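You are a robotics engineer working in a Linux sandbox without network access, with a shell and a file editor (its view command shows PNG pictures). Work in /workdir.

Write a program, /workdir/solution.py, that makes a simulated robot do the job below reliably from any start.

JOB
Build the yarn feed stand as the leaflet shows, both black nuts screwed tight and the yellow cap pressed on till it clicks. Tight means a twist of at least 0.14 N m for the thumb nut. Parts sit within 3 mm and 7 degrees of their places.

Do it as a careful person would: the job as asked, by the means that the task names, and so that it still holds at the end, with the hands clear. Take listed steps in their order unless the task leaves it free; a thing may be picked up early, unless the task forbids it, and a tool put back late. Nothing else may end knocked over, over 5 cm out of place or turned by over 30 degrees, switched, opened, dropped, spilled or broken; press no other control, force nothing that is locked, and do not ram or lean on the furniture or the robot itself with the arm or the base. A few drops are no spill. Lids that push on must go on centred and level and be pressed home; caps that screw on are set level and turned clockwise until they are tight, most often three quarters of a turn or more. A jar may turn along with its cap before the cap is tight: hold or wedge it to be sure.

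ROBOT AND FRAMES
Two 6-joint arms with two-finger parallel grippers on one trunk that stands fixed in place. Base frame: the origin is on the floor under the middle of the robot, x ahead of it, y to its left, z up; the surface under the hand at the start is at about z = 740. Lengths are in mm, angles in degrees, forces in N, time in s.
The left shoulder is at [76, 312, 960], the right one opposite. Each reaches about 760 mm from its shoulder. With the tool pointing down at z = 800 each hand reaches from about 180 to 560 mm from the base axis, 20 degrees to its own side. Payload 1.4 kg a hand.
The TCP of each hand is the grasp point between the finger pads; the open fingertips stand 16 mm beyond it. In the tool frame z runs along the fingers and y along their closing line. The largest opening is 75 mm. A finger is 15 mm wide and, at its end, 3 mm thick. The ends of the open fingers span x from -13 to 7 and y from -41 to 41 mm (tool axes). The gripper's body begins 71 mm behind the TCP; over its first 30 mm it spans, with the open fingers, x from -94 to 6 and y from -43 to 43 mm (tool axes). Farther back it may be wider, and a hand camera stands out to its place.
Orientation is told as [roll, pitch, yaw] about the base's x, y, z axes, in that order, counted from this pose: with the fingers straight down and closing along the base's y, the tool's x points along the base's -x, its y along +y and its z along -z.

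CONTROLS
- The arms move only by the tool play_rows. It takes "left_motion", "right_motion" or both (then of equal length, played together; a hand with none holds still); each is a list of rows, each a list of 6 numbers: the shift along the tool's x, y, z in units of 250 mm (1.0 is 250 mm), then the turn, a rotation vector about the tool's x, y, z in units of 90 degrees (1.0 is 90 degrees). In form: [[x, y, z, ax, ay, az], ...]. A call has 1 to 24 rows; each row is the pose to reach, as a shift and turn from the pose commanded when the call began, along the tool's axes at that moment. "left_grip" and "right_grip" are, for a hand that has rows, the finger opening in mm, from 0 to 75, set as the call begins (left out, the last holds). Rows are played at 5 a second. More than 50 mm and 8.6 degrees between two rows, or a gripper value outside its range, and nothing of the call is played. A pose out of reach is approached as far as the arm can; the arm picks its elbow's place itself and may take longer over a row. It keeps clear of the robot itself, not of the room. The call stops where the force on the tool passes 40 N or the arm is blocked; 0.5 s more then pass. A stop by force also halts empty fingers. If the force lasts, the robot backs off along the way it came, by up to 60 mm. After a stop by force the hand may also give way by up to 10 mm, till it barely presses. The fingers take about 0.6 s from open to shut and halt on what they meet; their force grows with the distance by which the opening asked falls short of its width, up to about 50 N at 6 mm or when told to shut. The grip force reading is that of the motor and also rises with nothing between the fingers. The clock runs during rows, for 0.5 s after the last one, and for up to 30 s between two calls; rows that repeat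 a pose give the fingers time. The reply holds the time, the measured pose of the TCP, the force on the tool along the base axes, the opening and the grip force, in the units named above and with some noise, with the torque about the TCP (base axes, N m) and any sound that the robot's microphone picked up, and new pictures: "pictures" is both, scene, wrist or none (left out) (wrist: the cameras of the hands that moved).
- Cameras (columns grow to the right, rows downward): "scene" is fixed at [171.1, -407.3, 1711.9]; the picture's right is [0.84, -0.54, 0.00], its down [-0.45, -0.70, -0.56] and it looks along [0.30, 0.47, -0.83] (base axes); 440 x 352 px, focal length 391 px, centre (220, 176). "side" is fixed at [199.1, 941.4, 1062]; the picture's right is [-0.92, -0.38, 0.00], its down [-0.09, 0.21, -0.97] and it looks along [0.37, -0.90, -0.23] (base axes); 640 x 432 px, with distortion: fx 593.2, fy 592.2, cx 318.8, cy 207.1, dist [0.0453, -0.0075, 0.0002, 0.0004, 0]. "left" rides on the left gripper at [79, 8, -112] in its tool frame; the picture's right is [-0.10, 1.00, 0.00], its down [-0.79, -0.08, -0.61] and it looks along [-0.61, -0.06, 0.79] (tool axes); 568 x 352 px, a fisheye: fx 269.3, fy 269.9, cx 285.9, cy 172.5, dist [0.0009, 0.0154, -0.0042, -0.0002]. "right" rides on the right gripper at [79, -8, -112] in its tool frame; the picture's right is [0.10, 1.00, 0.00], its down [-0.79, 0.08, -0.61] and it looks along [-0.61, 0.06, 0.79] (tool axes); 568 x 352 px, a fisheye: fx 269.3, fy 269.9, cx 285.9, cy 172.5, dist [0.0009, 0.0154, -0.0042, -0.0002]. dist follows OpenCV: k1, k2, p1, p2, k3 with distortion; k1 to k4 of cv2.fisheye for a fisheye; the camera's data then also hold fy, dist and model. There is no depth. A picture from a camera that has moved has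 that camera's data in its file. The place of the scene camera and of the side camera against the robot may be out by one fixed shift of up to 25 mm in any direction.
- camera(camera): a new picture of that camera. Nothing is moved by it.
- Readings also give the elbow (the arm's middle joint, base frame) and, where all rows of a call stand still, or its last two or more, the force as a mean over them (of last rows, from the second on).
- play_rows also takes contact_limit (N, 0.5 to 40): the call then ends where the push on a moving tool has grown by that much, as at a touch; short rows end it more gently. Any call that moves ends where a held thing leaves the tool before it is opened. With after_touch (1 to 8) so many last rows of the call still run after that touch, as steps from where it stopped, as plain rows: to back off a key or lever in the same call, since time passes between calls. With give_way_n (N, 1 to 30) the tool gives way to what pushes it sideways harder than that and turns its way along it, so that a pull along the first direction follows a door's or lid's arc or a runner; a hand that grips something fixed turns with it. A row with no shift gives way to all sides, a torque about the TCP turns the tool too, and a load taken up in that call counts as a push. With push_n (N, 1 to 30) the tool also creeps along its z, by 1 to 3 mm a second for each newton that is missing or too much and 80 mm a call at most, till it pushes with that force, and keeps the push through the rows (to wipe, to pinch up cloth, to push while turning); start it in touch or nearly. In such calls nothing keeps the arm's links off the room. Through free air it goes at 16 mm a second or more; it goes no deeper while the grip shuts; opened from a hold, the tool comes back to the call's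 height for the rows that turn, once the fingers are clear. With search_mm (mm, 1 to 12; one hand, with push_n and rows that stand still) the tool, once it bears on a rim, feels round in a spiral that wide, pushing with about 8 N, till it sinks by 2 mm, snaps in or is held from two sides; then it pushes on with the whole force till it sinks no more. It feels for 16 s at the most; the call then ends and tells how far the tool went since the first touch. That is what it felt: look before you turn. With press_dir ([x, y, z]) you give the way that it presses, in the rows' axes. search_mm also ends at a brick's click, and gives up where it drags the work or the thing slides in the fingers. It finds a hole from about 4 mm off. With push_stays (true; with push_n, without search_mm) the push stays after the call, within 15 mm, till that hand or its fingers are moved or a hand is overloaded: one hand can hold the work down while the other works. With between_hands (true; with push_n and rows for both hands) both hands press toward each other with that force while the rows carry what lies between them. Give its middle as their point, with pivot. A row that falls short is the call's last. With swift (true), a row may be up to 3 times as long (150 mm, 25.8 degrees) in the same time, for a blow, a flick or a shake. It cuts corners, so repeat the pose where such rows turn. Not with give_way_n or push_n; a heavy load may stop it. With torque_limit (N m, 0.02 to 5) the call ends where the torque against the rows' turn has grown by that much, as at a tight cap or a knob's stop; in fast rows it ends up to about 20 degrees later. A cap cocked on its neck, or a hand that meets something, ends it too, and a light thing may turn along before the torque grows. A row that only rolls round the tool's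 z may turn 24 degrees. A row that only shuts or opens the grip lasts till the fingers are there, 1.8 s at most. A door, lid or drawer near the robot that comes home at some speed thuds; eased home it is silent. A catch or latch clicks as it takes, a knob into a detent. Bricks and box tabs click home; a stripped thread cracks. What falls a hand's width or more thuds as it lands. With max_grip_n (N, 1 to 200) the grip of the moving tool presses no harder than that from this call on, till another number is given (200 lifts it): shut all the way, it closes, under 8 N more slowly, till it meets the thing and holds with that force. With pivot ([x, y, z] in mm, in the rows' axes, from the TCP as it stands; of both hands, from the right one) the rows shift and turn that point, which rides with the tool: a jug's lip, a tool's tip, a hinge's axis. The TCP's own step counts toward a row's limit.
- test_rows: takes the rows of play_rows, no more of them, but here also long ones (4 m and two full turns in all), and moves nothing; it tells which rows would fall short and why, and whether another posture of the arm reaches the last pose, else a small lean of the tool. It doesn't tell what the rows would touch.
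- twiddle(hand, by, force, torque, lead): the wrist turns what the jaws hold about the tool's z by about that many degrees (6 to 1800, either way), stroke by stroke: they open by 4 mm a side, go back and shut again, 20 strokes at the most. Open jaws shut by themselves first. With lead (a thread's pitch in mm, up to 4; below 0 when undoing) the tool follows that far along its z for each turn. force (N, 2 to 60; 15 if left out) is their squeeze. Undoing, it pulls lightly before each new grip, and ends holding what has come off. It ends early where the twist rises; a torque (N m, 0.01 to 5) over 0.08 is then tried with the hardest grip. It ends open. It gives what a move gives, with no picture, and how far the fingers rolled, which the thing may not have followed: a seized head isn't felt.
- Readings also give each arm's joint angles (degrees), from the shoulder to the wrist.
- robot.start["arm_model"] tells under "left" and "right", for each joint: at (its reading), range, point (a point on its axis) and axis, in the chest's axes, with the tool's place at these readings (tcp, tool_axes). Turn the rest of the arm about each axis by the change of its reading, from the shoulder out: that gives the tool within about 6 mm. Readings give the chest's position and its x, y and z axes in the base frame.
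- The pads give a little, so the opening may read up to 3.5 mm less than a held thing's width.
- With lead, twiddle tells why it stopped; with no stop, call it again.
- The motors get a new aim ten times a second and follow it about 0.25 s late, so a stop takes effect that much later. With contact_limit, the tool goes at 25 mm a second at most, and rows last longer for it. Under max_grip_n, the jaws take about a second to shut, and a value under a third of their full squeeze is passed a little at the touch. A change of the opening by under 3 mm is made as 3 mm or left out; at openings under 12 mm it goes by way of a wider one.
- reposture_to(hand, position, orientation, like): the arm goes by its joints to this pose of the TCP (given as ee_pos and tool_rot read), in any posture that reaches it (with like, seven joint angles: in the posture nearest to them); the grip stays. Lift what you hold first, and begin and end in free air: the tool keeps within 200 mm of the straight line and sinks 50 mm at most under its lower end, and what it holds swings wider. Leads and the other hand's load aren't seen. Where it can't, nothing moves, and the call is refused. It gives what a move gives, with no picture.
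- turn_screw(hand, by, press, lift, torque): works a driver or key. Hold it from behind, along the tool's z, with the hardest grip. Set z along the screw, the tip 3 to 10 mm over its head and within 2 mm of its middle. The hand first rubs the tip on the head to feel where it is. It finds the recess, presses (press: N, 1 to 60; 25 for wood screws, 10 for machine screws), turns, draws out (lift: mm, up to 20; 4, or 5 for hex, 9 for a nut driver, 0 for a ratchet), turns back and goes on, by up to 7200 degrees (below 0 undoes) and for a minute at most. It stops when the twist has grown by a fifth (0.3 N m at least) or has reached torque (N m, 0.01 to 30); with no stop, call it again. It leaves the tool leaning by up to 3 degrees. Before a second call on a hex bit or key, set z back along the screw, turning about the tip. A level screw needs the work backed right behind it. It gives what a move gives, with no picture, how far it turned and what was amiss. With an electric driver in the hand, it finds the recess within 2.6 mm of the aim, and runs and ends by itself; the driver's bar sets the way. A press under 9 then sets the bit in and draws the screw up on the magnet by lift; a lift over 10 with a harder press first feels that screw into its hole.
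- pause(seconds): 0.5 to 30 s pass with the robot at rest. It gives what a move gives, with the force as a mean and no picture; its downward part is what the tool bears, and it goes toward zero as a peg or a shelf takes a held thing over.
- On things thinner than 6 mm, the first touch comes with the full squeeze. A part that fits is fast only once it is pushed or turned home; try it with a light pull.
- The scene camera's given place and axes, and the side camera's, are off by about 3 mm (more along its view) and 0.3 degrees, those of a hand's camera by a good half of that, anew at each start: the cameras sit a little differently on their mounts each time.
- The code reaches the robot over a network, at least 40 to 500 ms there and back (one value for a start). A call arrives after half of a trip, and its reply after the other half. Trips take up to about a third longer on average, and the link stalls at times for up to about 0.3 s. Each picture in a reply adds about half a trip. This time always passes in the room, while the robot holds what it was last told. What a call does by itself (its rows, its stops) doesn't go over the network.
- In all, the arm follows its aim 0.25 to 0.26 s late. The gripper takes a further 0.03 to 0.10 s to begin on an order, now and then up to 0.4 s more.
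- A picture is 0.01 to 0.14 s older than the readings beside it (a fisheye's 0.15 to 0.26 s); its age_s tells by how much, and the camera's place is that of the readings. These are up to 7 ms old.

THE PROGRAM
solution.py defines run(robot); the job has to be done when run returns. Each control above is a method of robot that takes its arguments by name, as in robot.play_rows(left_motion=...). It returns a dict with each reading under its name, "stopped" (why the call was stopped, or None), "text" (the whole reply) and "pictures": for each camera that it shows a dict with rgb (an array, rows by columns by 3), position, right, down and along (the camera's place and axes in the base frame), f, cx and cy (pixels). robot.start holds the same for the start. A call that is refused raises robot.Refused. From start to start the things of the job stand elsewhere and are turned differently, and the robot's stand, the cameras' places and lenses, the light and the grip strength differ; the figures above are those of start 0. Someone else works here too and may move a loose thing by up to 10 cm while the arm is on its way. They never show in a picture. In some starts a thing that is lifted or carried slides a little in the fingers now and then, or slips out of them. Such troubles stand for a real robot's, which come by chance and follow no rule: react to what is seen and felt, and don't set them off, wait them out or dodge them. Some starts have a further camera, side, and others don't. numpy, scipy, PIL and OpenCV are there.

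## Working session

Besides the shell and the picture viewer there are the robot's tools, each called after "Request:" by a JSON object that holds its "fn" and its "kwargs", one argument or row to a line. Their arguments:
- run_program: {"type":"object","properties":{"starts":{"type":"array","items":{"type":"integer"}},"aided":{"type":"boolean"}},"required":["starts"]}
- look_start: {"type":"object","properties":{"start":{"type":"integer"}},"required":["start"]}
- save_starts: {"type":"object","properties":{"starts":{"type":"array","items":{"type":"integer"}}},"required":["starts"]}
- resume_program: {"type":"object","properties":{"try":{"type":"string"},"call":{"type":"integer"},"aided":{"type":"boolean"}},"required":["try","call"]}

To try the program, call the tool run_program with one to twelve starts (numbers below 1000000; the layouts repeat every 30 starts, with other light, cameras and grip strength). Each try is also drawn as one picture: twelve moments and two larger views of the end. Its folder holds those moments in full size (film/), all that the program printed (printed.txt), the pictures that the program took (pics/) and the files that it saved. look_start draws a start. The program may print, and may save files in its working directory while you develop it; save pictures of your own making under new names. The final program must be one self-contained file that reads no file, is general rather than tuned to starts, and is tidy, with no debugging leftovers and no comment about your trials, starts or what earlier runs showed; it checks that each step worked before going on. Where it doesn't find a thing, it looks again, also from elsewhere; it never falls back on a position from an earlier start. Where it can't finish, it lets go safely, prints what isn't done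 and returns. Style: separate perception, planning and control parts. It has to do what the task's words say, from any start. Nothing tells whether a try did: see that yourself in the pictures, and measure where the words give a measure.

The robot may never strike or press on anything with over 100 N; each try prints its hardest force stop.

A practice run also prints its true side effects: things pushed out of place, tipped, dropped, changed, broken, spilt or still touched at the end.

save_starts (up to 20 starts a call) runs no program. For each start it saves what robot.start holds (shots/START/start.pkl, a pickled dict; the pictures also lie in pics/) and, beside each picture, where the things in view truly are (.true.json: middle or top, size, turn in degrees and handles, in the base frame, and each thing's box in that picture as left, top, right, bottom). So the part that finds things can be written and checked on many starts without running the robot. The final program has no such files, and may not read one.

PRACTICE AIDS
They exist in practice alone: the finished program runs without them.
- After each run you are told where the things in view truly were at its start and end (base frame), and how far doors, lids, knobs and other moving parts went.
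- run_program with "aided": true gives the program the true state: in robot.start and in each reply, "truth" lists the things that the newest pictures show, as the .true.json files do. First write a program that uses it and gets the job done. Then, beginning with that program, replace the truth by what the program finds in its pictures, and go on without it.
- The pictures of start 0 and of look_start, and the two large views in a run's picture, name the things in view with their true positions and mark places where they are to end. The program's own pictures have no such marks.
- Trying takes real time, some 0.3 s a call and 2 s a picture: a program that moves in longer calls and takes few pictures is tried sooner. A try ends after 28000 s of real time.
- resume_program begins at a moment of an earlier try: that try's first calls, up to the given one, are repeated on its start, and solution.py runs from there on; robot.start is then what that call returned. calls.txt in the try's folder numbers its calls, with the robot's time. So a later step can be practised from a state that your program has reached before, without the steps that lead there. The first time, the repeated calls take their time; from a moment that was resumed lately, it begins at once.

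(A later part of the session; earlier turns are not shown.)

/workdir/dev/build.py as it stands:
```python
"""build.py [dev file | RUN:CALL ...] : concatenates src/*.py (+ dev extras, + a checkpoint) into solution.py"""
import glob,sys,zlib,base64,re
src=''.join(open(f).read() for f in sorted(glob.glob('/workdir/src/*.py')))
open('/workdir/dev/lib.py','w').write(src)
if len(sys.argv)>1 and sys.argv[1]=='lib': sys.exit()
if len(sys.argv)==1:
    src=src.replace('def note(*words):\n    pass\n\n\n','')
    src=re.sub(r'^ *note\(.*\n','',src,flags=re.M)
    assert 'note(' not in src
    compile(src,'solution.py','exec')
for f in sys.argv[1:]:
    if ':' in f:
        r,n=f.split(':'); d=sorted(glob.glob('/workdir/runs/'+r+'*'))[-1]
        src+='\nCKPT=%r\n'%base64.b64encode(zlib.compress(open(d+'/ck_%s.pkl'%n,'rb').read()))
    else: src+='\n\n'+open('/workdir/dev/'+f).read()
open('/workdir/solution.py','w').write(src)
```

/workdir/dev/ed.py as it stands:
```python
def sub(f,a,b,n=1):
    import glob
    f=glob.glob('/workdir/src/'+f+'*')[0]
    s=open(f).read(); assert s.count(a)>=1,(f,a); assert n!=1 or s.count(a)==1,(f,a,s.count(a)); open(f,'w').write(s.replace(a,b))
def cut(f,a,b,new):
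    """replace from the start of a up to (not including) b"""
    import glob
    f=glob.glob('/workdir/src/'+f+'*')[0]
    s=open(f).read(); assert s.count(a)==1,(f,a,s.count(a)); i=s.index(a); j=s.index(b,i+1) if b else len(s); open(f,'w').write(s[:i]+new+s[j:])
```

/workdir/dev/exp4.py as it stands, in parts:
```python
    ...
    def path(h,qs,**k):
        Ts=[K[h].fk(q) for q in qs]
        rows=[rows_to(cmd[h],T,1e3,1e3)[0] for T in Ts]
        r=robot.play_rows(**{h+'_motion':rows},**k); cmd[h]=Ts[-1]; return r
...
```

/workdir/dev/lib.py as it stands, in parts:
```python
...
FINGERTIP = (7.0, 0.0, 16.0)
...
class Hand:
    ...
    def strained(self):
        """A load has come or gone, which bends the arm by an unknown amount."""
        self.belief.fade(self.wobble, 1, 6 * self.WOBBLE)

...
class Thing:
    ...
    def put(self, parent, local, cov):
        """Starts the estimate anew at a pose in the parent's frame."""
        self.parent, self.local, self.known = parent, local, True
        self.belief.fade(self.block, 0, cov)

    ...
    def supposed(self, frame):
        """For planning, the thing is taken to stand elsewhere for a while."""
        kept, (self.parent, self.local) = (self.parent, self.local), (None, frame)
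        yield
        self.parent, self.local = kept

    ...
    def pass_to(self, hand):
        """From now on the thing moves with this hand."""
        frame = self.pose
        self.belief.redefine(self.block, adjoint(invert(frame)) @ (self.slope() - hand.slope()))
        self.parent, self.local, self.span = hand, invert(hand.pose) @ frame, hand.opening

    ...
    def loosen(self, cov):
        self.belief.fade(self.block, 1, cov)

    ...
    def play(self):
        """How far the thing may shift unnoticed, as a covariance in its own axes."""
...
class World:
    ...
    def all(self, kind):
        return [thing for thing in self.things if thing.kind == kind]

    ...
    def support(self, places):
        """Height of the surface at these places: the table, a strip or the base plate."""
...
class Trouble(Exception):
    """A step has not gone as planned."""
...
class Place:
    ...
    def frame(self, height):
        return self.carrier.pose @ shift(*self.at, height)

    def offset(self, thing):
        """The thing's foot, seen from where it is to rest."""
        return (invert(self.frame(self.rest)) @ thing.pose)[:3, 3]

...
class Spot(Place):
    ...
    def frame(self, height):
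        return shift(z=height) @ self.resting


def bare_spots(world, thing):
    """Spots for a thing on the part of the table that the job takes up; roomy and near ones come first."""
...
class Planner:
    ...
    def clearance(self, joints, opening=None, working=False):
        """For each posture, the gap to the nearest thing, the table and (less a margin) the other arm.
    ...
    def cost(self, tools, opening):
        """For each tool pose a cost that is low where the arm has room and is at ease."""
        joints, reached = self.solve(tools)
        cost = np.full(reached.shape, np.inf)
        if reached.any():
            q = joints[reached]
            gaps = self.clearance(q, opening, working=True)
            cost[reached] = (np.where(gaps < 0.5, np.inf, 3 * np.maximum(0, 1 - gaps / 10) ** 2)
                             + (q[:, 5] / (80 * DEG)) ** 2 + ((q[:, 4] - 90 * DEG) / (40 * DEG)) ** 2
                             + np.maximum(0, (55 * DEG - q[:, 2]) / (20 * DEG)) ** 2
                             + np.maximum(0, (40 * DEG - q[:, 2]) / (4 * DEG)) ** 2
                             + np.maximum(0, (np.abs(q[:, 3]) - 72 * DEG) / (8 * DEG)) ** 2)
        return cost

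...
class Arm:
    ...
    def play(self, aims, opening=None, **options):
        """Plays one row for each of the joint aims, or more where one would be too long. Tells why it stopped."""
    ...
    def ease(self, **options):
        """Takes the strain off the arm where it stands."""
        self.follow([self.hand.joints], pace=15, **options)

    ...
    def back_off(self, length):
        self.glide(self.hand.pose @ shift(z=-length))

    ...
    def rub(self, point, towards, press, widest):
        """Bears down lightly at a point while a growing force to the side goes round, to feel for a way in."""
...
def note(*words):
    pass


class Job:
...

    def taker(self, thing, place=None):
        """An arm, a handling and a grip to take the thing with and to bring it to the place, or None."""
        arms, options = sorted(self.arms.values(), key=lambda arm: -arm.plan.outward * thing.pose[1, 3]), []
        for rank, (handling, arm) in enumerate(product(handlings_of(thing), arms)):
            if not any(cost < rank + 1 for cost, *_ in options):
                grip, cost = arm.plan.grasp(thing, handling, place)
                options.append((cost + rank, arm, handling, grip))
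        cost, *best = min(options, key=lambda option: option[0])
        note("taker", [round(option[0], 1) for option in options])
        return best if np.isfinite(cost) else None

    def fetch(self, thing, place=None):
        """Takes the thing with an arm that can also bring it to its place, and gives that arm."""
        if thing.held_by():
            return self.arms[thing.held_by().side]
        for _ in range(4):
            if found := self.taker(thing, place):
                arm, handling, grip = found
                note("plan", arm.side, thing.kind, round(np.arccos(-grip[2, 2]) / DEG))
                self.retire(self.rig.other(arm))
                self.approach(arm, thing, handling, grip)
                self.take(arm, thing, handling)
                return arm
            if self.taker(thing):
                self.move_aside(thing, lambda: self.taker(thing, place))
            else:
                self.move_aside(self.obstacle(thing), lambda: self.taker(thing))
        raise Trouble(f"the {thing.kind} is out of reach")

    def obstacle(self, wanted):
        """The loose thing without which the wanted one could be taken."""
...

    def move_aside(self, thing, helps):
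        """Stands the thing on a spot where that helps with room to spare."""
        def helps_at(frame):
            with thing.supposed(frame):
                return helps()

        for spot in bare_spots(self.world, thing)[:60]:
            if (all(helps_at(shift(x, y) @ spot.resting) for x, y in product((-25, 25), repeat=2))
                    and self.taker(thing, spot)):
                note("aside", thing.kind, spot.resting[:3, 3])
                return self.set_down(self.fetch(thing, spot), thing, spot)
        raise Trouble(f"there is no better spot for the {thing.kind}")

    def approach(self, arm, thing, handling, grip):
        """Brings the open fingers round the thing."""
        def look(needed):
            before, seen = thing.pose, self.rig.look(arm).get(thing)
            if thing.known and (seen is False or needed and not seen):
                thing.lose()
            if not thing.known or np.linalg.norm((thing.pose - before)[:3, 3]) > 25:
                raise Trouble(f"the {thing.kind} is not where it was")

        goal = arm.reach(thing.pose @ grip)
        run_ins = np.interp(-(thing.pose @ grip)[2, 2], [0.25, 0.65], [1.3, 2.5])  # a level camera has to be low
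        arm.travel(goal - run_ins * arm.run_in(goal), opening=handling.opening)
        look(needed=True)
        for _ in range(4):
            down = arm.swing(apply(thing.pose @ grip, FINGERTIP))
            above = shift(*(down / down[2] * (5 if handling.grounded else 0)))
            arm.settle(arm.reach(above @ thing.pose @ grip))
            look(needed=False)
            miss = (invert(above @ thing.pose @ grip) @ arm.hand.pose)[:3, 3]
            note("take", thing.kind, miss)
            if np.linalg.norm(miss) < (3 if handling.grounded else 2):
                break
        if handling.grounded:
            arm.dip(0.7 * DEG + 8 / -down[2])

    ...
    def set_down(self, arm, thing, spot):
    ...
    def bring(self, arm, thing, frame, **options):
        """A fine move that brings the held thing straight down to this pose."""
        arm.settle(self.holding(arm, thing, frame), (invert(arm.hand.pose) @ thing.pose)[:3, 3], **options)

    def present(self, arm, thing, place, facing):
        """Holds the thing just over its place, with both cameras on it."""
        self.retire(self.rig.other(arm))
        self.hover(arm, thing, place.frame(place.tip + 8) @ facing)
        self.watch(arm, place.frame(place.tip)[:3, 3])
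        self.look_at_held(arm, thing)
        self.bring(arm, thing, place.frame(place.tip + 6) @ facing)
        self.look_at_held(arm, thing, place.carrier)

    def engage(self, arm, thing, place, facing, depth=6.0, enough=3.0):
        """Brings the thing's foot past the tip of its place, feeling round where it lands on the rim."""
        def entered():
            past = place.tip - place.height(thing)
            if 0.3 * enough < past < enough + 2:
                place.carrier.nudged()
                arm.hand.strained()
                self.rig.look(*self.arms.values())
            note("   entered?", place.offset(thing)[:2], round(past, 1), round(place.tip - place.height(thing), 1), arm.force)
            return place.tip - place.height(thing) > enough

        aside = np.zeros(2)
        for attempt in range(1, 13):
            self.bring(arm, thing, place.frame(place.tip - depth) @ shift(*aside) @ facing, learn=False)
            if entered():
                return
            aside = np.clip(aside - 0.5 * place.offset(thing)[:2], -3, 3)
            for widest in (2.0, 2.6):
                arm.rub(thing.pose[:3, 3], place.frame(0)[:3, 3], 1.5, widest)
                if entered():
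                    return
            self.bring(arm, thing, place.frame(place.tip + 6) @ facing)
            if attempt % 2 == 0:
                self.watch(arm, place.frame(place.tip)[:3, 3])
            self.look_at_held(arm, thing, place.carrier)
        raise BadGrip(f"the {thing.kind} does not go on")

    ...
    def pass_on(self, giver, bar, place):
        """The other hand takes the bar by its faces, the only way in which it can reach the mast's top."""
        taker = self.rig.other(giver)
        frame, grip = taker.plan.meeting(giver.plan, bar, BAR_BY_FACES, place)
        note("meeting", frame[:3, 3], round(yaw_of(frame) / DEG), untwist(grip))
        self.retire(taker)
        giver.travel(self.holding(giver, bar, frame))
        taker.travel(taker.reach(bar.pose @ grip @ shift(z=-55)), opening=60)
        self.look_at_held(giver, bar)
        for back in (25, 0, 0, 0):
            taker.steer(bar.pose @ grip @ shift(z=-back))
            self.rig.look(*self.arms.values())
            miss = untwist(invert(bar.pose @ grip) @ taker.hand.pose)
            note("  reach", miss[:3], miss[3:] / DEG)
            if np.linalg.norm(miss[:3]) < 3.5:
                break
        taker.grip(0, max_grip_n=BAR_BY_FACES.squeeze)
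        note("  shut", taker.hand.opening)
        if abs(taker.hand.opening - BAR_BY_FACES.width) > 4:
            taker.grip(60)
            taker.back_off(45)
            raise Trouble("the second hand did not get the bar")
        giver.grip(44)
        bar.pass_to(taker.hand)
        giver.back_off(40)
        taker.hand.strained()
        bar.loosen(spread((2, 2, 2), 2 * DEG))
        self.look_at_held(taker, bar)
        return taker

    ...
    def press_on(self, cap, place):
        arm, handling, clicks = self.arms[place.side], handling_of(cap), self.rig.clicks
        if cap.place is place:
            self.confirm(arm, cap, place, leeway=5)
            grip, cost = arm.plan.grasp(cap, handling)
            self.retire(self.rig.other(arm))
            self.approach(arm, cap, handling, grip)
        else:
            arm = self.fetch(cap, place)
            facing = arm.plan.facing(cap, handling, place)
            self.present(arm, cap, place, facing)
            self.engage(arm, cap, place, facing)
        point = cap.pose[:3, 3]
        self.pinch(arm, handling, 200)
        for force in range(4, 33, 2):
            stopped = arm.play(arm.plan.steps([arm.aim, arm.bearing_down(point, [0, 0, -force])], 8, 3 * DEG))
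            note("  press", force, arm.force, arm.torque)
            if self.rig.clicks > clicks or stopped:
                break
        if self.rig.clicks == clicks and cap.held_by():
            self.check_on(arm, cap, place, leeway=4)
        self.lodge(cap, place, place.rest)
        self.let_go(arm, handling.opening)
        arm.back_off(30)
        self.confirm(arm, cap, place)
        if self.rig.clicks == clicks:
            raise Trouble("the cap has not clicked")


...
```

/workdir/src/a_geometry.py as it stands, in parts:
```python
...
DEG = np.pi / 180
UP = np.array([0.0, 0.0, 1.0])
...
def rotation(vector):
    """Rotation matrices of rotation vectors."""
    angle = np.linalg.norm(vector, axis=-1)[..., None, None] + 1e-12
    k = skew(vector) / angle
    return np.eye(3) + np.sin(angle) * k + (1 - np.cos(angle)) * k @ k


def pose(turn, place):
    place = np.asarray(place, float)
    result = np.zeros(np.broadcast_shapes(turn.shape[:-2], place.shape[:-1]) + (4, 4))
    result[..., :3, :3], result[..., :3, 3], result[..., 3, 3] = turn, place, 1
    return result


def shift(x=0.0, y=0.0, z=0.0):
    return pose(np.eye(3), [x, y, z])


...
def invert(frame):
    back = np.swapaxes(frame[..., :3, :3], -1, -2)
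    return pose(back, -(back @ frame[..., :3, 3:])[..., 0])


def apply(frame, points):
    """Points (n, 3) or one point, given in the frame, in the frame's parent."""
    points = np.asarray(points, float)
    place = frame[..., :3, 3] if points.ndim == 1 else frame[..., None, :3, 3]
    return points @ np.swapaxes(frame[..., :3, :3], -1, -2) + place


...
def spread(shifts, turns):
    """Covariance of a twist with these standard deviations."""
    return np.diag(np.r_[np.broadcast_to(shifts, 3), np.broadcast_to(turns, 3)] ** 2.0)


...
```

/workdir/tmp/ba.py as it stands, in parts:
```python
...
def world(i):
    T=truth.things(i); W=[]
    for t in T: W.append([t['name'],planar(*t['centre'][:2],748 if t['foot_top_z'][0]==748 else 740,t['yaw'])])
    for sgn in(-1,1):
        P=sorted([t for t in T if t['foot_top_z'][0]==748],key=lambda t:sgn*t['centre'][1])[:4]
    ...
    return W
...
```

```bash
cd /workdir; cat dev/harness.py dev/exp12.py dev/st.py; grep -n -B2 -A25 "guide bar" runs/025_start184/notes.txt | sed -n 1,110p | cut -c1-150
```

```text
import pickle,time,os,traceback,io,zlib,base64
np.set_printoptions(precision=2,suppress=True,linewidth=200)
CUR=[None]; RIG=[None]; TRACE={}; _NF=[]
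def note(*w):
    if not _NF: _NF.append(open('notes.txt','w'))
    print('[%d %.0f]'%(CUR[0].n,CUR[0].t),*w,file=_NF[0],flush=True)
class Logged:
    def __init__(s,robot): s.r=robot; s.start=robot.start; s.log=[]; s.Refused=robot.Refused; s.n=0; s.t=0; s.first=0
    def __getattr__(s,name):
        if name.startswith('__') or name=='r': raise AttributeError(name)
        def f(**k):
            r=getattr(s.r,name)(**k); s.n=getattr(s.r,'at',None) if REPLAY else s.n+1; s.log.append((name,k,r)); s.t=r.get('time_s',s.t)
            RANDOM.bit_generator.state=np.random.default_rng(s.n).bit_generator.state
            if r.get('stopped'): note('STOPPED',r['stopped'][:70])
            if r.get('heard'): note('HEARD',r['heard'])
            for l in r['text'].split('\n'):
                if 'out of reach' in l: note('SHORT',l)
            return r
        return f
    def save(s): pickle.dump((s.start,s.log),open('log.pkl','wb')); open('first.txt','w').write(str(s.first))
REPLAY=False
def run(robot):
    robot=Logged(robot); CUR[0]=robot
    try: experiment(robot)
    except Exception: print(traceback.format_exc()[-600:]); note('CRASH',traceback.format_exc())
    if not REPLAY: robot.save()
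_read=Rig.read
def _rd(self,reply): _read(self,reply); RIG[0]=self
Rig.read=_rd
_lose=Thing.lose
def _ls(self): note('LOST',self.kind,self.pose[:3,3].round()); _lose(self)
Thing.lose=_ls
_disc=World.discover
def _dc(self,thing,view,*a,**k):
    r=_disc(self,thing,view,*a,**k)
    if r and CUR[0].n>12: note('FOUND',thing.kind,thing.pose[:3,3].round())
    return r
World.discover=_dc
_rem=World.rematch
def _rm(self,thing,match):
    b=thing.pose; r=_rem(self,thing,match)
    if r: note('shifted',match.view.hand.side,thing.kind,(untwist(invert(b)@thing.pose)*[1,1,1,57,57,57]).round(1),'%.2f %.0f'%(match.edge_share,match.surprise))
    return r
World.rematch=_rm
class _Pk(pickle.Pickler):
    def persistent_id(s,o):
        if isinstance(o,type) and globals().get(o.__name__) is o: return ('c',o.__name__)
        if isinstance(o,Logged): return ('r',0)
        if isinstance(o,Shape): return ('s',[k for k,v in SHAPES.items() if v is o][0])
class _Un(pickle.Unpickler):
    def persistent_load(s,p): return globals()[p[1]] if p[0]=='c' else CUR[0] if p[0]=='r' else SHAPES[p[1]]
def checkpoint(job,name=''):
    if not REPLAY: _Pk(open('ck_%d.pkl'%CUR[0].n,'wb')).dump((CUR[0].n,job,RANDOM.bit_generator.state))
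    note('checkpoint',name)
CKPT=None
def restore():
    n,job,RANDOM.bit_generator.state=_Un(io.BytesIO(zlib.decompress(base64.b64decode(CKPT)))).load(); CUR[0].n=CUR[0].first=n; return job
if 'Job' in globals():
    _eng=Job.engage
    def _en(self,arm,thing,*a,**k):
        if thing.kind in('guide bar','cap'): checkpoint(self,thing.kind+' held')
        return _eng(self,arm,thing,*a,**k)
    Job.engage=_en
STEPS=range(15)
_co=Job.carry_out
def _carry(self,kind,side,place,fit): checkpoint(self,kind+' '+side); return _co(self,kind,side,place,fit)
Job.carry_out=_carry
_init=Trouble.__init__
def _ti(self,*a): note('TROUBLE',*a); _init(self,*a)
Trouble.__init__=_ti
def experiment(robot):
    if CKPT: j=restore()
    else:
        j=Job(robot); j.survey(); j.steps=[j.steps[i] for i in STEPS]
    try:
        while j.steps:
            j.carry_out(*j.steps[0]); j.steps.pop(0)
        note('DONE')
    except Trouble as t: print('GAVE UP',t)
    j.leave()
"""st.py RUNPREFIX : per-step effort (lands/rubs), tighten readings, press force, odd events"""
import sys,glob,re
for d in sorted(glob.glob('/workdir/runs/'+sys.argv[1]+'*')):
    steps=[]; odd={}
    for l in open(d+'/notes.txt'):
        w=l.split('] ',1)[-1].strip()
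        if w.startswith('checkpoint') and w.split()[-1] in('left','right'): steps.append(dict(k=w.split()[1][:2],land=0,ten=0,tight=[],press=0))
        if not steps: continue
        s=steps[-1]
        if w.startswith('land'): s['land']+=1
        if w.startswith('tenon'): s['ten']+=1
        if w.startswith('press'): s['press']=w.split()[1]
        if w.startswith('tighten'): s['tight'].append(max(map(float,re.findall(r'-?\d\.\d*',w))))
        for k in('STOPPED','SHORT','LOST','TROUBLE','CRASH','DONE'):
            if w.startswith(k): odd[k]=odd.get(k,0)+1
        if w.startswith('HEARD'): odd[w[6:]]=odd.get(w[6:],0)+1
    print(d.split('start')[-1],' '.join('%s%d'%(s['k'],s['land'])+('t%d'%s['ten'] if s['ten'] else '')+(str(s['tight']).replace(' ','').replace('0.','.') if s['tight'] else '')+('p%s'%s['press'] if s['press'] else '') for s in steps),' '.join('%s:%d'%(k[:5],v) for k,v in odd.items()))
347-[629 1673]    lower [-1.03 -0.09  0.43] [-0.99  0.78  4.12]
348-[633 1679] confirm True [-0.07  0.02  0.87] 0.4
349:[633 1679] checkpoint guide bar left
350-[633 1679] taker [np.float64(0.6)]
351:[633 1679] plan left guide bar 4
352:[638 1696] take guide bar [-0.75 -2.01 -0.23]
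353-[641 1702]   shut True 23.5 [19.02 -0.11 14.56]
354-[644 1707]   lifted [-2.13 -1.2  19.34] [-0.39  0.18  0.11]
355-[644 1707] meeting [420. 180. 950.] -60 [-54.66  -2.42   6.45  -1.5   -0.55   0.55]
356:[650 1737] held guide bar True True [18.94  0.1  14.76] 23.5 0.52
357-[652 1741]   reach [  2.02   5.36 -25.38] [-0.88  0.28  0.14]
358-[654 1744]   reach [ 0.5   2.7  -0.26] [-0.49  0.02  0.07]
359-[655 1747]   shut 12.8
360:[658 1751] held guide bar True True [ 40.74   0.12 -33.15] 12.8 1.2
361:[662 1767] held guide bar False True [ 40.83  -0.02 -33.08] 12.8 2.54
362:[664 1774] held guide bar True True [ 41.2    5.89 -33.29] 12.8 0.95
363:[666 1779] held guide bar True True [ 41.37   5.57 -32.82] 12.8 1.03
364:[666 1779] checkpoint guide bar held
365-[667 1784]    entered? [0.39 0.82] -1.2 -1.2 [-1.2 -0.2  0.2]
366-[668 1789]    entered? [2.46 1.47] -0.5 -0.5 [-0.3 -1.3  1.2]
367-[669 1795]    entered? [-1.64 -0.83] -0.2 -0.2 [-0.5 -0.7  2.4]
368:[671 1800] held guide bar True True [ 40.37   5.91 -32.82] 12.8 1.01
369-[672 1804]    entered? [0.46 0.99] -0.7 -0.7 [-1.1 -0.4  0.5]
370-[673 1809]    entered? [-0.22  0.87] -0.2 -0.2 [-0.5 -0.5  2.1]
371-[674 1815]    entered? [1.53 0.96] -0.3 -0.3 [0.6 0.  2.4]
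372:[677 1824] shifted right guide bar [-0.2  1.7 -1.2 -1.1  0.2 -0.3] 0.77 53
373:[677 1824] held guide bar True True [ 41.88   7.18 -31.8 ] 12.8 0.84
374-[678 1829]    entered? [0.92 0.93] 0.7 0.7 [-0.7 -1.3  0.9]
375-[680 1835]    entered? [ 2.34 -0.66] 1.0 1.3 [-0.71 -0.91  1.97]
376-[682 1843]    entered? [ 1.75 -0.67] 1.2 1.3 [-0.57 -0.24  1.71]
377:[684 1849] held guide bar True True [ 40.78   7.21 -30.97] 12.8 0.64
378-[686 1855]    entered? [ 1.52 -1.8 ] 1.1 1.1 [-1.52 -1.23  0.75]
379-[688 1862]    entered? [ 0.27 -1.43] 1.2 1.3 [-0.74 -0.44  1.52]
380-[690 1870]    entered? [ 0.69 -1.78] 1.3 1.1 [-0.44  0.2   1.63]
381:[693 1878] held guide bar True True [ 41.72   7.27 -31.9 ] 12.8 0.68
382-[694 1882]    entered? [0.2  1.12] 0.5 0.5 [-1.3 -0.2  0.1]
383-[696 1888]    entered? [ 2.84 -2.03] 1.0 0.8 [-0.46 -0.68  1.68]
384-[697 1895]    entered? [ 3.92 -3.29] 0.9 0.9 [-1.1 -0.4  1.9]
385:[699 1900] held guide bar True True [ 42.5    7.2  -32.71] 12.8 0.65
386-[700 1904]    entered? [0.81 0.22] 7.2 7.2 [-1.   0.1  0.2]
387-[701 1906]    tenon [ 0.09 -0.17] -0.3 [-2.52 -2.17  2.24]
388-[702 1911]    rub [1.6  0.51] -0.3 [-0.7 -0.8  1.3]
389-[703 1913]    tenon [-0.22 -0.07] 0.0 [ 0.56  0.31 -1.74]
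390-[704 1918]    rub [-1.68 -0.26] -0.1 [-0.6  0.1  1.8]
391-[705 1920]    tenon [-0.37  0.48] -0.2 [ 0.78  0.75 -2.15]
392-[706 1926]    rub [-3.69 -1.28] 0.2 [-0.2 -0.2  2.1]
393:[707 1927] held guide bar True True [ 45.52   7.09 -28.88] 12.8 0.75
394-[708 1930]    tenon [1.63 1.21] 0.1 [-0.45 -1.45 -1.04]
395-[709 1935]    rub [-0.49  0.33] -0.4 [-0.1 -0.2  1.3]
396-[710 1937]    tenon [0.8  0.99] 0.1 [ 0.64  0.68 -1.86]
397-[711 1942]    rub [1.09 0.25] -0.5 [ 0.2 -0.6  2. ]
398-[712 1944]    tenon [1.02 0.34] 0.4 [ 0.   -0.52 -0.98]
399-[713 1950]    rub [0.14 0.62] -0.1 [-0.3 -0.3  2.7]
400:[714 1951] held guide bar True True [ 42.69   7.17 -32.22] 12.8 1.4
401:[716 1957] held guide bar True True [ 43.53   7.1  -33.25] 12.8 0.52
402-[717 1959]    tenon [-0.02  0.29] 0.0 [ 1.89  2.38 -1.76]
403-[718 1965]    rub [1.67 2.23] 0.6 [-2.3 -1.5  2.3]
404-[719 1967]    tenon [0.67 1.87] 0.3 [ 1.53  1.25 -2.21]
405-[720 1972]    rub [-0.47  0.54] 0.4 [-0.7 -1.8  2.8]
406-[721 1974]    tenon [-0.1   0.98] 0.3 [ 1.73  1.25 -2.4 ]
407-[722 1979]    rub [-0.16  2.  ] 0.5 [-0.1 -1.3  2.1]
408:[723 1980] held guide bar True True [ 43.58   7.05 -33.49] 12.8 0.58
409-[724 1983]    tenon [1.28 0.11] 0.0 [-0.71 -0.5  -2.16]
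410-[725 1989]    rub [ 1.65 -0.32] 0.2 [-1.4 -0.7  2.1]
411-[726 1990]    tenon [ 1.03 -0.16] 0.5 [-1.23 -1.12 -1.06]
412-[727 1996]    rub [0.08 0.  ] 0.2 [-1.4 -0.9  1.5]
413-[728 1998]    tenon [1.52 0.53] 0.4 [-0.6  -0.35 -0.88]
414-[729 2003]    rub [ 0.9 -1.1] -0.1 [-0.4  0.   1.6]
415:[730 2004] held guide bar True True [ 43.79   7.05 -33.42] 12.8 0.57
416-[730 2004] TROUBLE the bar does not go over the tenon
417:[740 2026] held guide bar True True [ 43.96   7.24 -33.5 ] 12.8 0.67
418:[742 2032] held guide bar True True [ 44.16   7.29 -33.8 ] 12.8 0.67
419:[742 2032] checkpoint guide bar held
420-[743 2036]    entered? [1.38 0.16] 6.4 6.4 [-1.6 -0.7 -0.1]
421-[744 2038]    tenon [ 1.24 -0.76] 11.9 [-2.51 -2.17  1.01]
422-[745 2039]    lower [ 0.52  0.5  -0.26] [-1.93 -1.77  2.18]
423:[747 2042] held guide bar True True [ 45.16   7.26 -34.44] 12.8 0.6
424-[747 2042] check on [2.01 1.24 0.61]
425-[751 2049] confirm True [0.49 0.67 0.39] 0.5
426-[751 2049] checkpoint cap right
427-[751 2049] taker [np.float64(0.5)]
428-[751 2049] plan right cap 40
429-[757 2070] take cap [-8.16 -0.44  0.97]
430-[759 2075] take cap [-5.   -1.25  0.82]
431-[761 2080] take cap [-4.39 -0.6   0.74]
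432-[763 2085] take cap [-1.16 -0.35 -0.5 ]
433-[765 2089]   shut True 21.0 [ 8.86  0.27 20.39]
434-[767 2092]   lifted [-0.94 -0.42 18.79] [ 0.03  0.28 -0.03]
435-[770 2102] held cap True True [ 9.23  0.16 19.98] 21.0 0.51
436-[772 2108] held cap True True [ 9.11  0.17 20.28] 21.0 0.34
437-[772 2108] checkpoint cap held
438-[773 2112]    entered? [0.59 3.06] -0.6 -0.6 [0.5 0.6 1. ]
439-[774 2117]    entered? [-0.6   4.25] -0.4 -0.4 [1.5 0.7 3.5]
440-[775 2123]    entered? [-1.62  6.16] -0.7 -0.7 [2.3 2.3 3.7]
441-[777 2128] held cap True True [ 8.94  0.12 20.25] 21.0 0.33
442-[778 2132]    entered? [0.48 1.76] -0.1 -0.1 [-3.1 -1.8  0. ]
443-[779 2137]    entered? [0.06 2.76] -0.2 -0.2 [-0.6 -0.4  3.4]
444-[780 2143]    entered? [-2.31  3.93] -0.2 -0.2 [-0.4 -1.2  3.7]
445-[783 2150] held cap True True [ 8.91  0.13 20.3 ] 21.0 0.34
446-[784 2154]    entered? [0.46 1.88] -0.5 -0.5 [-2.2 -1.8 -0.1]
447-[785 2160]    entered? [-0.53  1.95] -0.1 -0.1 [-2.  -1.5  1.7]
448-[786 2165]    entered? [-1.92  3.07] -0.2 -0.2 [-3.  -1.7  1.6]
```

```bash
cd /workdir; cat src/b_models.py; for d in runs/025_* runs/024_*; do grep -h -A1 "taker" $d/notes.txt | grep -v "^--" | sed 's/np.float64//g; s/^\[[0-9 ]*\] //' | tr '\n' ' ' | sed 's/taker/\n/g' | grep -E "cone|mast|bar|cap" | sed 's/[()]//g; s/plan//' | tr '\n' ';'; echo; done | cut -c1-230
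```

```text
# ======================================================================================
# Models: each shape stands on z = 0 of its own frame
# ======================================================================================

# Ranges of hue (degrees), saturation, and brightness against the table's.
COLOURS = {
    "table": ((120, 175), (0.1, 0.5), (0.35, 9)),
    "plate": ((-180, 360), (-1, 0.15), (0.5, 9)),
    "silver": ((-180, 360), (-1, 0.17), (0.6, 9)),
    "black": ((-180, 360), (-1, 0.5), (-1, 0.6)),
    "wood": ((26, 45), (0.23, 0.6), (0.25, 9)),
    "brass": ((30, 53), (0.47, 2), (0.2, 9)),
    "yellow": ((44, 75), (0.58, 2), (0.25, 9)),
    "orange": ((12, 29), (0.55, 2), (0.25, 9)),
    "red": ((-12, 10), (0.58, 2), (0.12, 9)),
    "pink": ((-25, 10), (0.2, 0.55), (0.3, 9)),
    "blue": ((213, 240), (0.5, 2), (0.12, 9)),
    "slate": ((182, 213), (0.19, 0.55), (0.25, 9)),
}


class Shape:
    """Solids and drawn edges of a kind of thing.

    `period` is the yaw after which it looks the same, and `topple` the angle at which it can lie on its side.
    """

    def __init__(self, solids, marks=(), period=0.0, topple=None):
        self.solids, self.marks, self.period = solids, list(marks), period
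        self.colour = solids[0].colour
        self.corners = np.vstack([solid.corners for solid in solids])
        low, high = self.corners.min(0), self.corners.max(0)
        self.centre, self.size = (low + high) / 2, np.linalg.norm(high - low) / 2
        self.height, self.radius = high[2], high[1]
        body, margin = solids[0], np.clip(self.size / 2, 8, 20) * np.array([1, 1, 0])
        cloud = RANDOM.uniform(body.corners.min(0) - margin, body.corners.max(0) + margin, (6000, 3))
        self.inside, self.around = cloud[body.distance(cloud) < -1][:120], cloud[body.distance(cloud) > 2][:120]
        self.postures = [np.eye(4)]
        if topple:
            lying = twist([0, 0, 0, 0, topple, 0]) @ shift(*-self.centre)
            self.postures.append(shift(z=-self.ground(lying)) @ lying)

    def ground(self, frame):
        return apply(frame, self.corners)[:, 2].min()

    def yaw_period(self, frame):
        return 2 * np.pi if toppled(frame) else self.period

    def sliding(self, frame, length, angle):
        """Covariance, in the shape's own axes, of a slide and a turn on the table."""
        lying, carry = toppled(frame), adjoint(pose(frame[:3, :3].T, self.centre))
        turns = (2 * DEG * lying, 2 * DEG * lying, angle * bool(self.yaw_period(frame)))
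        return carry @ spread((length, length, 0.2 + lying), turns) @ carry.T

    def leaning(self):
        """Covariance of the pose where one side has come to lie on something."""
        return spread((0, 0, 4), np.r_[np.minimum(8 / self.corners.max(0)[1::-1], 14 * DEG), 0])

    def rests_flat(self, frame):
        return any(abs(lean_of(frame) - lean_of(posture)) < 3 * DEG for posture in self.postures)

    def edges(self, eye):
        return np.vstack([solid.edges(eye) for solid in self.solids] + self.marks)


def ring_shape(radius, height, bore, colour):
    return Shape([Drum(radius, 0, height, colour)], [circle(0, 0, height, bore)], topple=90 * DEG)


def cone_shape(colour):
    return Shape([Drum(27, 3.8, 80.8, colour, top_radius=18.9), Drum(11.05, 82.8, 89.7, "wood")],
                 [circle(0, 0, 89.7, 4.7)], topple=96 * DEG)


# Places on the base; its x runs to the right along the long side, its y to the rear.
POSTS = {"left": (-45.0, -39.7), "right": (45.0, -39.7)}
SPINDLES = {"left": (-90.1, 35.3), "right": (90.1, 35.3)}
SOCKET = (0.0, 35.3)
PLATE_TOP, COLLAR_TOP, SHAFT_TOP, POST_TOP, SPINDLE_TOP, SOCKET_TOP = 12.7, 25.3, 61.6, 70.5, 78.5, 43.3
MAST_SHOULDER, TENON_TOP, PIN_TOP, MAST_IN_BLOCK = 159.1, 172.2, 182.7, 6.0
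THREAD_PITCH = 1.0


def base_shape():
    solids = [Box(130, 74.4, 0, PLATE_TOP, "plate"), Box(16, 16, PLATE_TOP, SOCKET_TOP, "plate", SOCKET)]
    for at in POSTS.values():
        solids += [Drum(10.6, PLATE_TOP, COLLAR_TOP, at=at), Drum(3.9, COLLAR_TOP, SHAFT_TOP, at=at),
                   Drum(2.8, SHAFT_TOP, POST_TOP - 1, at=at)]
    solids += [Drum(3.9, PLATE_TOP, SPINDLE_TOP - 1, at=at) for at in SPINDLES.values()]
    marks = [rectangle(*SOCKET, SOCKET_TOP, 9.05, 9.05), rectangle(100.3, -53.4, PLATE_TOP, 24.8, 4.9)]
    return Shape(solids, marks, 2 * np.pi)


SHAPES = {
    "base": base_shape(),
    "strip": Shape([Box(110, 25.7, 0, 7.6, "wood")], period=np.pi),
    "block": Shape([Box(35, 35, 0, 30.7, "wood")], period=np.pi / 2),
    "tension disc": ring_shape(17.05, 8.8, 4.1, "silver"),
    "wax ring": ring_shape(15.0, 11.7, 4.1, "pink"),
    "brass weight": ring_shape(12.9, 9.7, 4.1, "brass"),
    "thumb nut": ring_shape(12.7, 11.5, 2.9, "black"),
    "cone seat": ring_shape(26.8, 9.9, 4.0, "orange"),
    "red cone": cone_shape("red"),
    "blue cone": cone_shape("blue"),
    "mast": Shape([Box(9, 9, 0, MAST_SHOULDER), Box(4.8, 4.8, MAST_SHOULDER, TENON_TOP),
                   Drum(2.7, TENON_TOP, PIN_TOP)], period=np.pi / 2),
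    "guide bar": Shape([Box(105, 11.9, 0, 12.9, "slate")],
                       [rectangle(0, 0, 12.9, 5.35, 5.35)]
                       + [circle(x, 0, 12.9, r) for x in (-89.8, 89.8) for r in (6.5, 2.4)], np.pi),
    "cap": Shape([Drum(10.9, 0, 12.3, "yellow"), Drum(10.9, 12.3, 16.6, "yellow", top_radius=7)], topple=90 * DEG),
}
FIXTURES = ("base", "strip", "block")
WEIGHTS = {"mast": 1.3, "guide bar": 0.85, "red cone": 0.65, "blue cone": 0.65}  # the other parts are light
KIT = {"base": 1, "strip": 2, "block": 1, "red cone": 1, "blue cone": 1, "cone seat": 2, "guide bar": 1,
       "cap": 1, "wax ring": 2, "tension disc": 2, "thumb nut": 2, "brass weight": 2, "mast": 1}

# The gripper in tool axes. A finger's sections are (z, far x, near x, thickness).
FINGER_SECTIONS = np.array([(16, -3, 7, 3), (9, -7, 9.5, 3.5), (-19, -28, 10, 7), (-54, -52, 10, 23),
                            (-71, -64, 9, 25)], float)
FINGERS = [Solid([(x, side * y, z) for z, far, near, thick in sections
                  for x in (far - 1, near + 1) for y in (-0.8, thick + 1)])
           for side in (-1, 1) for sections in (FINGER_SECTIONS[:3], FINGER_SECTIONS[2:])]
FINGERTIP = (7.0, 0.0, 16.0)
PALM = Box(52, 46, -200, -63, at=(-43, 0))
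LIMB = Box(38, 38, -30, 270)

TRUNK = Box(150, 480, TABLE_Z, 1030)  # in the base frame


def gripper_balls():
    """Balls (x, y, z, radius, jaw) that fill the gripper; jaw is -1 or 1 on a finger, else 0."""
    balls = []
    for z in (14, 9, 3, -4, -12, -22, -34, -47, -60):
        far, near, thick = (np.interp(-z, -FINGER_SECTIONS[:, 0], FINGER_SECTIONS[:, k]) for k in (1, 2, 3))
        radius = max(2, thick / 2)
        for x, jaw in product(np.linspace(far + radius, near - radius, 3 if z > 0 else 5), (-1, 1)):
            balls.append((x, jaw * radius, z, radius, jaw))
    balls += [(x, y, -85, 20, 0) for x in (-75, -43, -11) for y in (-32, 0, 32)]
    balls += [(-44.6, 0, z, 44, 0) for z in (-125, -165)]
    balls += [(81, 0, -115, 24, 0), (50, 0, -125, 18, 0), (20, 0, -130, 18, 0)]
    return np.array(balls)


GRIPPER_BALLS = gripper_balls()
 [0.1]  left cone seat 15 ; [0.1]  right cone seat 25 ; [0.6]  right red cone 50 ; [0.3]  left blue cone 35 ; [3.4, inf]  right mast 75 ; [1.4]  left guide bar 20 ; [0.5]  right cap 40 ;
 [0.3]  left cone seat 30 ; [0.1]  right cone seat 25 ; [inf, inf, 5.3, inf]  right red cone 76 ; [0.3]  left blue cone 40 ; [1.3]  right mast 45 ; [1.1]  left guide bar 12 ; [0.6]  right cap 45 ;
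 [0.0]  left cone seat 10 ; [0.1]  right cone seat 20 ; [0.4]  right red cone 45 ; [0.3]  left blue cone 35 ; [1.4]  right mast 50 ; [0.6]  left guide bar 4 ; [0.5]  right cap 40 ;
 [0.1]  left cone seat 20 ; [0.3]  right cone seat 30 ; [2.7, inf]  right red cone 65 ; [3.3, inf, 4.3]  right red cone 70 ; [0.4]  left blue cone 40 ; [0.4]  left blue cone 40 ; [2.3, inf]  right mast 70 ; [0.5]  left guide bar 4
 [0.3]  left cone seat 30 ; [0.1]  right cone seat 25 ; [0.5]  right red cone 50 ; [0.2]  left blue cone 30 ; [2.0]  right mast 60 ; [0.4]  left guide bar 4 ; [0.5]  left guide bar 4 ; [0.6]  right cap 45 ;
 [0.0]  left cone seat 15 ; [0.1]  right cone seat 25 ; [0.5]  right red cone 50 ; [0.3]  left blue cone 40 ; [3.5, 3.8]  right mast 75 ; [0.8]  left guide bar 20 ; [0.5]  right cap 40 ;
 [0.1]  left cone seat 20 ; [2.7, inf]  right cone seat 40 ; [0.5]  right red cone 45 ; [0.4]  left blue cone 45 ; [1.1]  right mast 45 ; [2.3, inf]  left guide bar 36 ; [0.5]  right cap 40 ;
 [0.6]  left cone seat 35 ; [0.1]  right cone seat 20 ; [1.8] aside mast [ 650. -350.  740.] ; [1.8]  right mast 45 ; [inf, inf, 4.2, inf]  right red cone 68 ; [0.3]  left blue cone 35 ; [1.4]  right mast 40 ; [3.4, inf]  left gui
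 [0.2]  left cone seat 30 ; [0.3]  right cone seat 35 ; [0.4]  right red cone 45 ; [0.4]  left blue cone 40 ; [4.4, inf]  right mast 80 ; [2.0]  left guide bar 12 ; [1.6]  left guide bar 12 ; [0.4]  right cap 35 ;
 [0.2]  left cone seat 30 ; [0.2]  right cone seat 30 ; [0.6]  right red cone 55 ; [0.5]  left blue cone 50 ; [2.1, inf]  right mast 70 ; [0.7]  left guide bar 4 ; [0.7]  right cap 45 ;
 [0.1]  left cone seat 15 ; [0.2]  right cone seat 30 ; [0.6]  right red cone 55 ; [0.3]  left blue cone 35 ; [2.3, inf]  right mast 75 ; [2.1, inf]  left guide bar 36 ; [0.7]  right cap 45 ;
 [0.1]  left cone seat 15 ; [0.1]  right cone seat 25 ; [0.5]  right red cone 50 ; [0.4]  left blue cone 40 ; [1.7]  right mast 60 ; [0.9]  left guide bar 4 ; [0.6]  right cap 45 ;
 [0.3]  left cone seat 30 ; [0.1]  right cone seat 25 ; [inf, inf, 5.3]  right red cone 76 ; [0.3]  left blue cone 40 ; [1.3]  right mast 45 ; [1.1]  left guide bar 4 ; [0.6]  right cap 45 ;
 [0.1]  left cone seat 20 ; [0.3]  right cone seat 30 ; [1.8]  right red cone 65 ; [2.1]  right red cone 65 ; [2.0]  right red cone 65 ; [2.2]  right red cone 65 ; [4.6]  right red cone 70 ; [0.4]  left blue cone 40 ; [2.7]  right
 [0.3]  left cone seat 30 ; [0.1]  right cone seat 25 ; [0.5]  right red cone 50 ; [0.2]  left blue cone 30 ; [2.0]  right mast 60 ; [0.3]  left guide bar 4 ; [0.5]  left guide bar 4 ; [0.5]  right cap 45 ;
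 [0.1]  left cone seat 20 ; [0.4]  right cone seat 40 ; [0.6]  right red cone 55 ; [0.3]  left blue cone 40 ; [0.3]  left blue cone 40 ; [3.1]  right mast 80 ; [2.5]  left guide bar 20 ; [0.5]  right cap 45 ;
 [0.6]  left cone seat 35 ; [0.1]  right cone seat 20 ; [2.0] aside mast [ 600. -300.  740.] ; [2.0]  right mast 50 ; [inf, inf, 4.4]  right red cone 68 ; [0.3]  left blue cone 40 ; [1.6]  right mast 40 ; [3.4]  left guide bar 36 
 [0.1]  left cone seat 15 ; [0.4]  right cone seat 40 ; [0.5]  right red cone 50 ; [0.3]  left blue cone 35 ; [3.8]  right mast 80 ; [1.0]  left guide bar 12 ; [0.5]  right cap 40 ;
 [0.2]  left cone seat 30 ; [0.3]  right cone seat 35 ; [1.3]  left cone seat 40 ; [0.4]  right red cone 45 ; [0.4]  left blue cone 40 ; [4.5]  right mast 80 ; [4.2]  right mast 75 ; [2.0]  left guide bar 12 ; [0.5]  right cap 35 
 [0.2]  left cone seat 30 ; [0.2]  right cone seat 30 ; [0.6]  right red cone 55 ; [0.5]  left blue cone 50 ; [2.1]  right mast 70 ; [0.7]  left guide bar 4 ; [0.6]  right cap 45 ;
 [0.3]  left cone seat 30 ; [0.1]  right cone seat 25 ; [inf, inf, 5.4]  right red cone 76 ; [0.3]  left blue cone 40 ; [1.3]  right mast 45 ; [1.1]  left guide bar 4 ; [0.5]  right cap 45 ;
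 [0.6]  left cone seat 35 ; [0.1]  right cone seat 20 ; [2.0] aside mast [ 600. -300.  740.] ; [2.0]  right mast 45 ; [inf, inf, 4.4]  right red cone 68 ; [0.3]  left blue cone 35 ; [1.5]  right mast 40 ; [3.4]  left guide bar 36 
 [0.1]  left cone seat 15 ; [0.4]  right cone seat 40 ; [0.4]  right cone seat 35 ; [0.5]  right red cone 50 ; [0.3]  left blue cone 35 ; [3.9]  right mast 80 ; [1.0]  left guide bar 12 ; [0.5]  right cap 40 ;
 [0.2]  left cone seat 30 ; [0.3]  right cone seat 35 ; [0.4]  right red cone 45 ; [0.4]  left blue cone 40 ; [4.4]  right mast 80 ; [2.0]  left guide bar 12 ; [0.5]  right cap 35 ;
```

```bash
cd /workdir; cp -r src tmp/src_027b; cat > tmp/e1.py <<'EOF'
import sys; sys.path.insert(0,'dev')
from ed import *
sub('f','''        bar.pass_to(taker.hand)
        giver.back_off(40)
        taker.hand.strained()
        bar.loosen(spread((2, 2, 2), 2 * DEG))
''','''        bar.pass_to(taker.hand)
        bar.put(taker.hand, invert(grip), bar.play() / 2)
        giver.back_off(40)
        taker.hand.strained()
''')
sub('d','''            gaps = self.clearance(q, opening, working=True)
            cost[reached] = (np.where(gaps < 0.5, np.inf, 3 * np.maximum(0, 1 - gaps / 10) ** 2)
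''','''            gaps = self.clearance(q, opening, working=True)
            tips = apply(tools[reached], FINGERTIP + np.outer([-1, 1], [0, opening / 2 + 3, 0])).reshape(-1, 3)
            stubs = (tips[:, 2] < self.world.support(tips) - 3).reshape(-1, 2).any(1)
            cost[reached] = (np.where(gaps < 0.5, np.inf, 3 * np.maximum(0, 1 - gaps / 10) ** 2) + 3 * stubs
''')
sub('f','''            if self.rig.clicks > clicks or stopped:
''','''            if self.rig.clicks > clicks or stopped and "blocked" not in stopped:
''')
sub('f','''    def taker(self, thing, place=None):
        """An arm, a handling and a grip to take the thing with and to bring it to the place, or None."""
''','''    def taker(self, thing, place=None, limit=np.inf):
        """An arm, a handling and a grip to take the thing with and to bring it to the place, or None."""
''')
sub('f','''        return best if np.isfinite(cost) else None
''','''        return best if cost < limit else None
''')
sub('f','''            if self.taker(thing):
                self.move_aside(thing, lambda: self.taker(thing, place))
            else:
                self.move_aside(self.obstacle(thing), lambda: self.taker(thing))
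''','''            if self.taker(thing):
                self.move_aside(thing, thing, place)
            else:
                self.move_aside(self.obstacle(thing), thing)
''')
cut('f','    def move_aside(self, thing, helps):','    def approach(','''    def move_aside(self, thing, wanted, place=None):
        """Stands the thing on a spot where that lets the wanted one be taken, with room to spare and, if it can, with ease."""
        def helps(frame, limit):
            with thing.supposed(frame):
                return self.taker(wanted, place, limit)

        for limit, spot in product((6, np.inf), bare_spots(self.world, thing)[:60]):
            if (all(helps(shift(x, y) @ spot.resting, limit) for x, y in product((-25, 25), repeat=2))
                    and self.taker(thing, spot)):
                note("aside", thing.kind, spot.resting[:3, 3])
                return self.set_down(self.fetch(thing, spot), thing, spot)
        raise Trouble(f"there is no better spot for the {thing.kind}")

''')
cut('f','''        aside = np.zeros(2)
        for attempt in range(1, 13):''','''            self.bring(arm, thing, place.frame(place.tip + 6) @ facing)
            if attempt % 2''','''        trim = np.zeros(3)
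        for attempt in range(1, 13):
            aim = rotation(attempt * 45 * DEG * UP) @ [2.2 * (attempt > 3 and attempt % 2 == 0), 0, 0]
            self.bring(arm, thing, place.frame(place.tip - depth) @ shift(*aim + trim) @ facing, learn=False)
            if entered():
                return
            trim = np.clip(trim + (aim - place.offset(thing)) * [0.5, 0.5, 0], -3, 3)
            for widest in (2.0, 2.6):
                arm.rub(thing.pose[:3, 3], apply(place.frame(0), aim), 1.5, widest)
                if entered():
                    return
''')
EOF
python3 tmp/e1.py; cat src/a_geometry.py | sed -n 1,135p
```

```text
"""Builds the yarn feed stand with two arms and their hand cameras.

Geometry    rigid motions, convex solids, the arm's joint chain
Models      the shapes and colours of the parts and of the gripper
Perception  fits the shapes to pictures; one filter holds the parts' places and the arms' errors
Planning    grasps, viewpoints and routes that are within reach and keep clear of things
Control     moves of the soft joints, with their friction allowed for
Job         the leaflet's steps, each checked before the next

Lengths are in mm, angles in radians, forces in N.
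"""
from contextlib import contextmanager, suppress
from itertools import pairwise, product

import cv2
import numpy as np
from scipy.optimize import lsq_linear
from scipy.spatial import ConvexHull
from scipy.spatial.distance import cdist
from scipy.spatial.transform import Rotation

DEG = np.pi / 180
UP = np.array([0.0, 0.0, 1.0])
TABLE_Z = 740.0
LEAFLET_X = 660.0  # the leaflet stands beyond this line
TOOL_DOWN = np.diag([-1.0, 1.0, -1.0])
RANDOM = np.random.default_rng(0)


# ======================================================================================
# Geometry
# ======================================================================================

def skew(v):
    return np.cross(np.eye(3), np.asarray(v, float)[..., None, :])


def rotation(vector):
    """Rotation matrices of rotation vectors."""
    angle = np.linalg.norm(vector, axis=-1)[..., None, None] + 1e-12
    k = skew(vector) / angle
    return np.eye(3) + np.sin(angle) * k + (1 - np.cos(angle)) * k @ k


def pose(turn, place):
    place = np.asarray(place, float)
    result = np.zeros(np.broadcast_shapes(turn.shape[:-2], place.shape[:-1]) + (4, 4))
    result[..., :3, :3], result[..., :3, 3], result[..., 3, 3] = turn, place, 1
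    return result


def shift(x=0.0, y=0.0, z=0.0):
    return pose(np.eye(3), [x, y, z])


def upright(place, yaw=0.0):
    return pose(rotation(np.multiply.outer(yaw, UP)), place)


def invert(frame):
    back = np.swapaxes(frame[..., :3, :3], -1, -2)
    return pose(back, -(back @ frame[..., :3, 3:])[..., 0])


def apply(frame, points):
    """Points (n, 3) or one point, given in the frame, in the frame's parent."""
    points = np.asarray(points, float)
    place = frame[..., :3, 3] if points.ndim == 1 else frame[..., None, :3, 3]
    return points @ np.swapaxes(frame[..., :3, :3], -1, -2) + place


def twist(six):
    """The motion made of a shift (first three) and a rotation vector (last three)."""
    six = np.asarray(six, float)
    return pose(rotation(six[..., 3:]), six[..., :3])


def untwist(frame):
    place = frame[..., :3, 3]
    turn = Rotation.from_matrix(frame[..., :3, :3].reshape(-1, 3, 3)).as_rotvec()
    return np.concatenate([place, turn.reshape(place.shape)], axis=-1)


def adjoint(frame):
    """Takes small twists in the frame's axes to twists in its parent's."""
    result = np.zeros((6, 6))
    result[:3, :3] = result[3:, 3:] = frame[:3, :3]
    result[:3, 3:] = skew(frame[:3, 3]) @ frame[:3, :3]
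    return result


def spread(shifts, turns):
    """Covariance of a twist with these standard deviations."""
    return np.diag(np.r_[np.broadcast_to(shifts, 3), np.broadcast_to(turns, 3)] ** 2.0)


def yaw_of(frame):
    return np.arctan2(frame[1, 0], frame[0, 0])


def lean_of(frame):
    return np.arccos(np.clip(frame[2, 2], -1, 1))


def toppled(frame):
    return lean_of(frame) > 45 * DEG


def wrap(angle, period=2 * np.pi):
    return (angle + period / 2) % period - period / 2


def line(start, end, step=2.5):
    """Samples of an edge: rows of a point and the stretch of edge that it stands for."""
    start, end = np.asarray(start, float), np.asarray(end, float)
    count = int(np.clip(np.linalg.norm(end - start) / step, 2, 50))
    stride = (end - start) / count
    return np.c_[start + np.outer(np.arange(count) + 0.5, stride), np.tile(stride, (count, 1))]


def circle(x, y, z, radius):
    count = int(np.clip(radius * 3, 12, 48))
    angle = (np.arange(count) + 0.5) * 2 * np.pi / count
    cos, sin, stride = np.cos(angle), np.sin(angle), 2 * np.pi * radius / count
    return np.c_[x + radius * cos, y + radius * sin, z + 0 * cos, -sin * stride, cos * stride, 0 * cos]


def rectangle(x, y, z, half_x, half_y):
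    corners = [(x + i * half_x, y + j * half_y, z) for i, j in ((-1, -1), (1, -1), (1, 1), (-1, 1))]
    return np.vstack([line(corners[i - 1], corners[i]) for i in range(4)])


class Solid:
    """A convex solid, kept as the planes round the given corners."""
```

```bash
cd /workdir; python3 dev/build.py lib; timeout 560 python3 dev/mock.py 0 9 2>&1 | tail -12; python3 dev/build.py; wc -l solution.py; awk 'length>120' solution.py | wc -l; awk 'length>125' solution.py
```

```text
2256 solution.py
9
        """Stands the thing on a spot where that lets the wanted one be taken, with room to spare and, if it can, with ease."""
```

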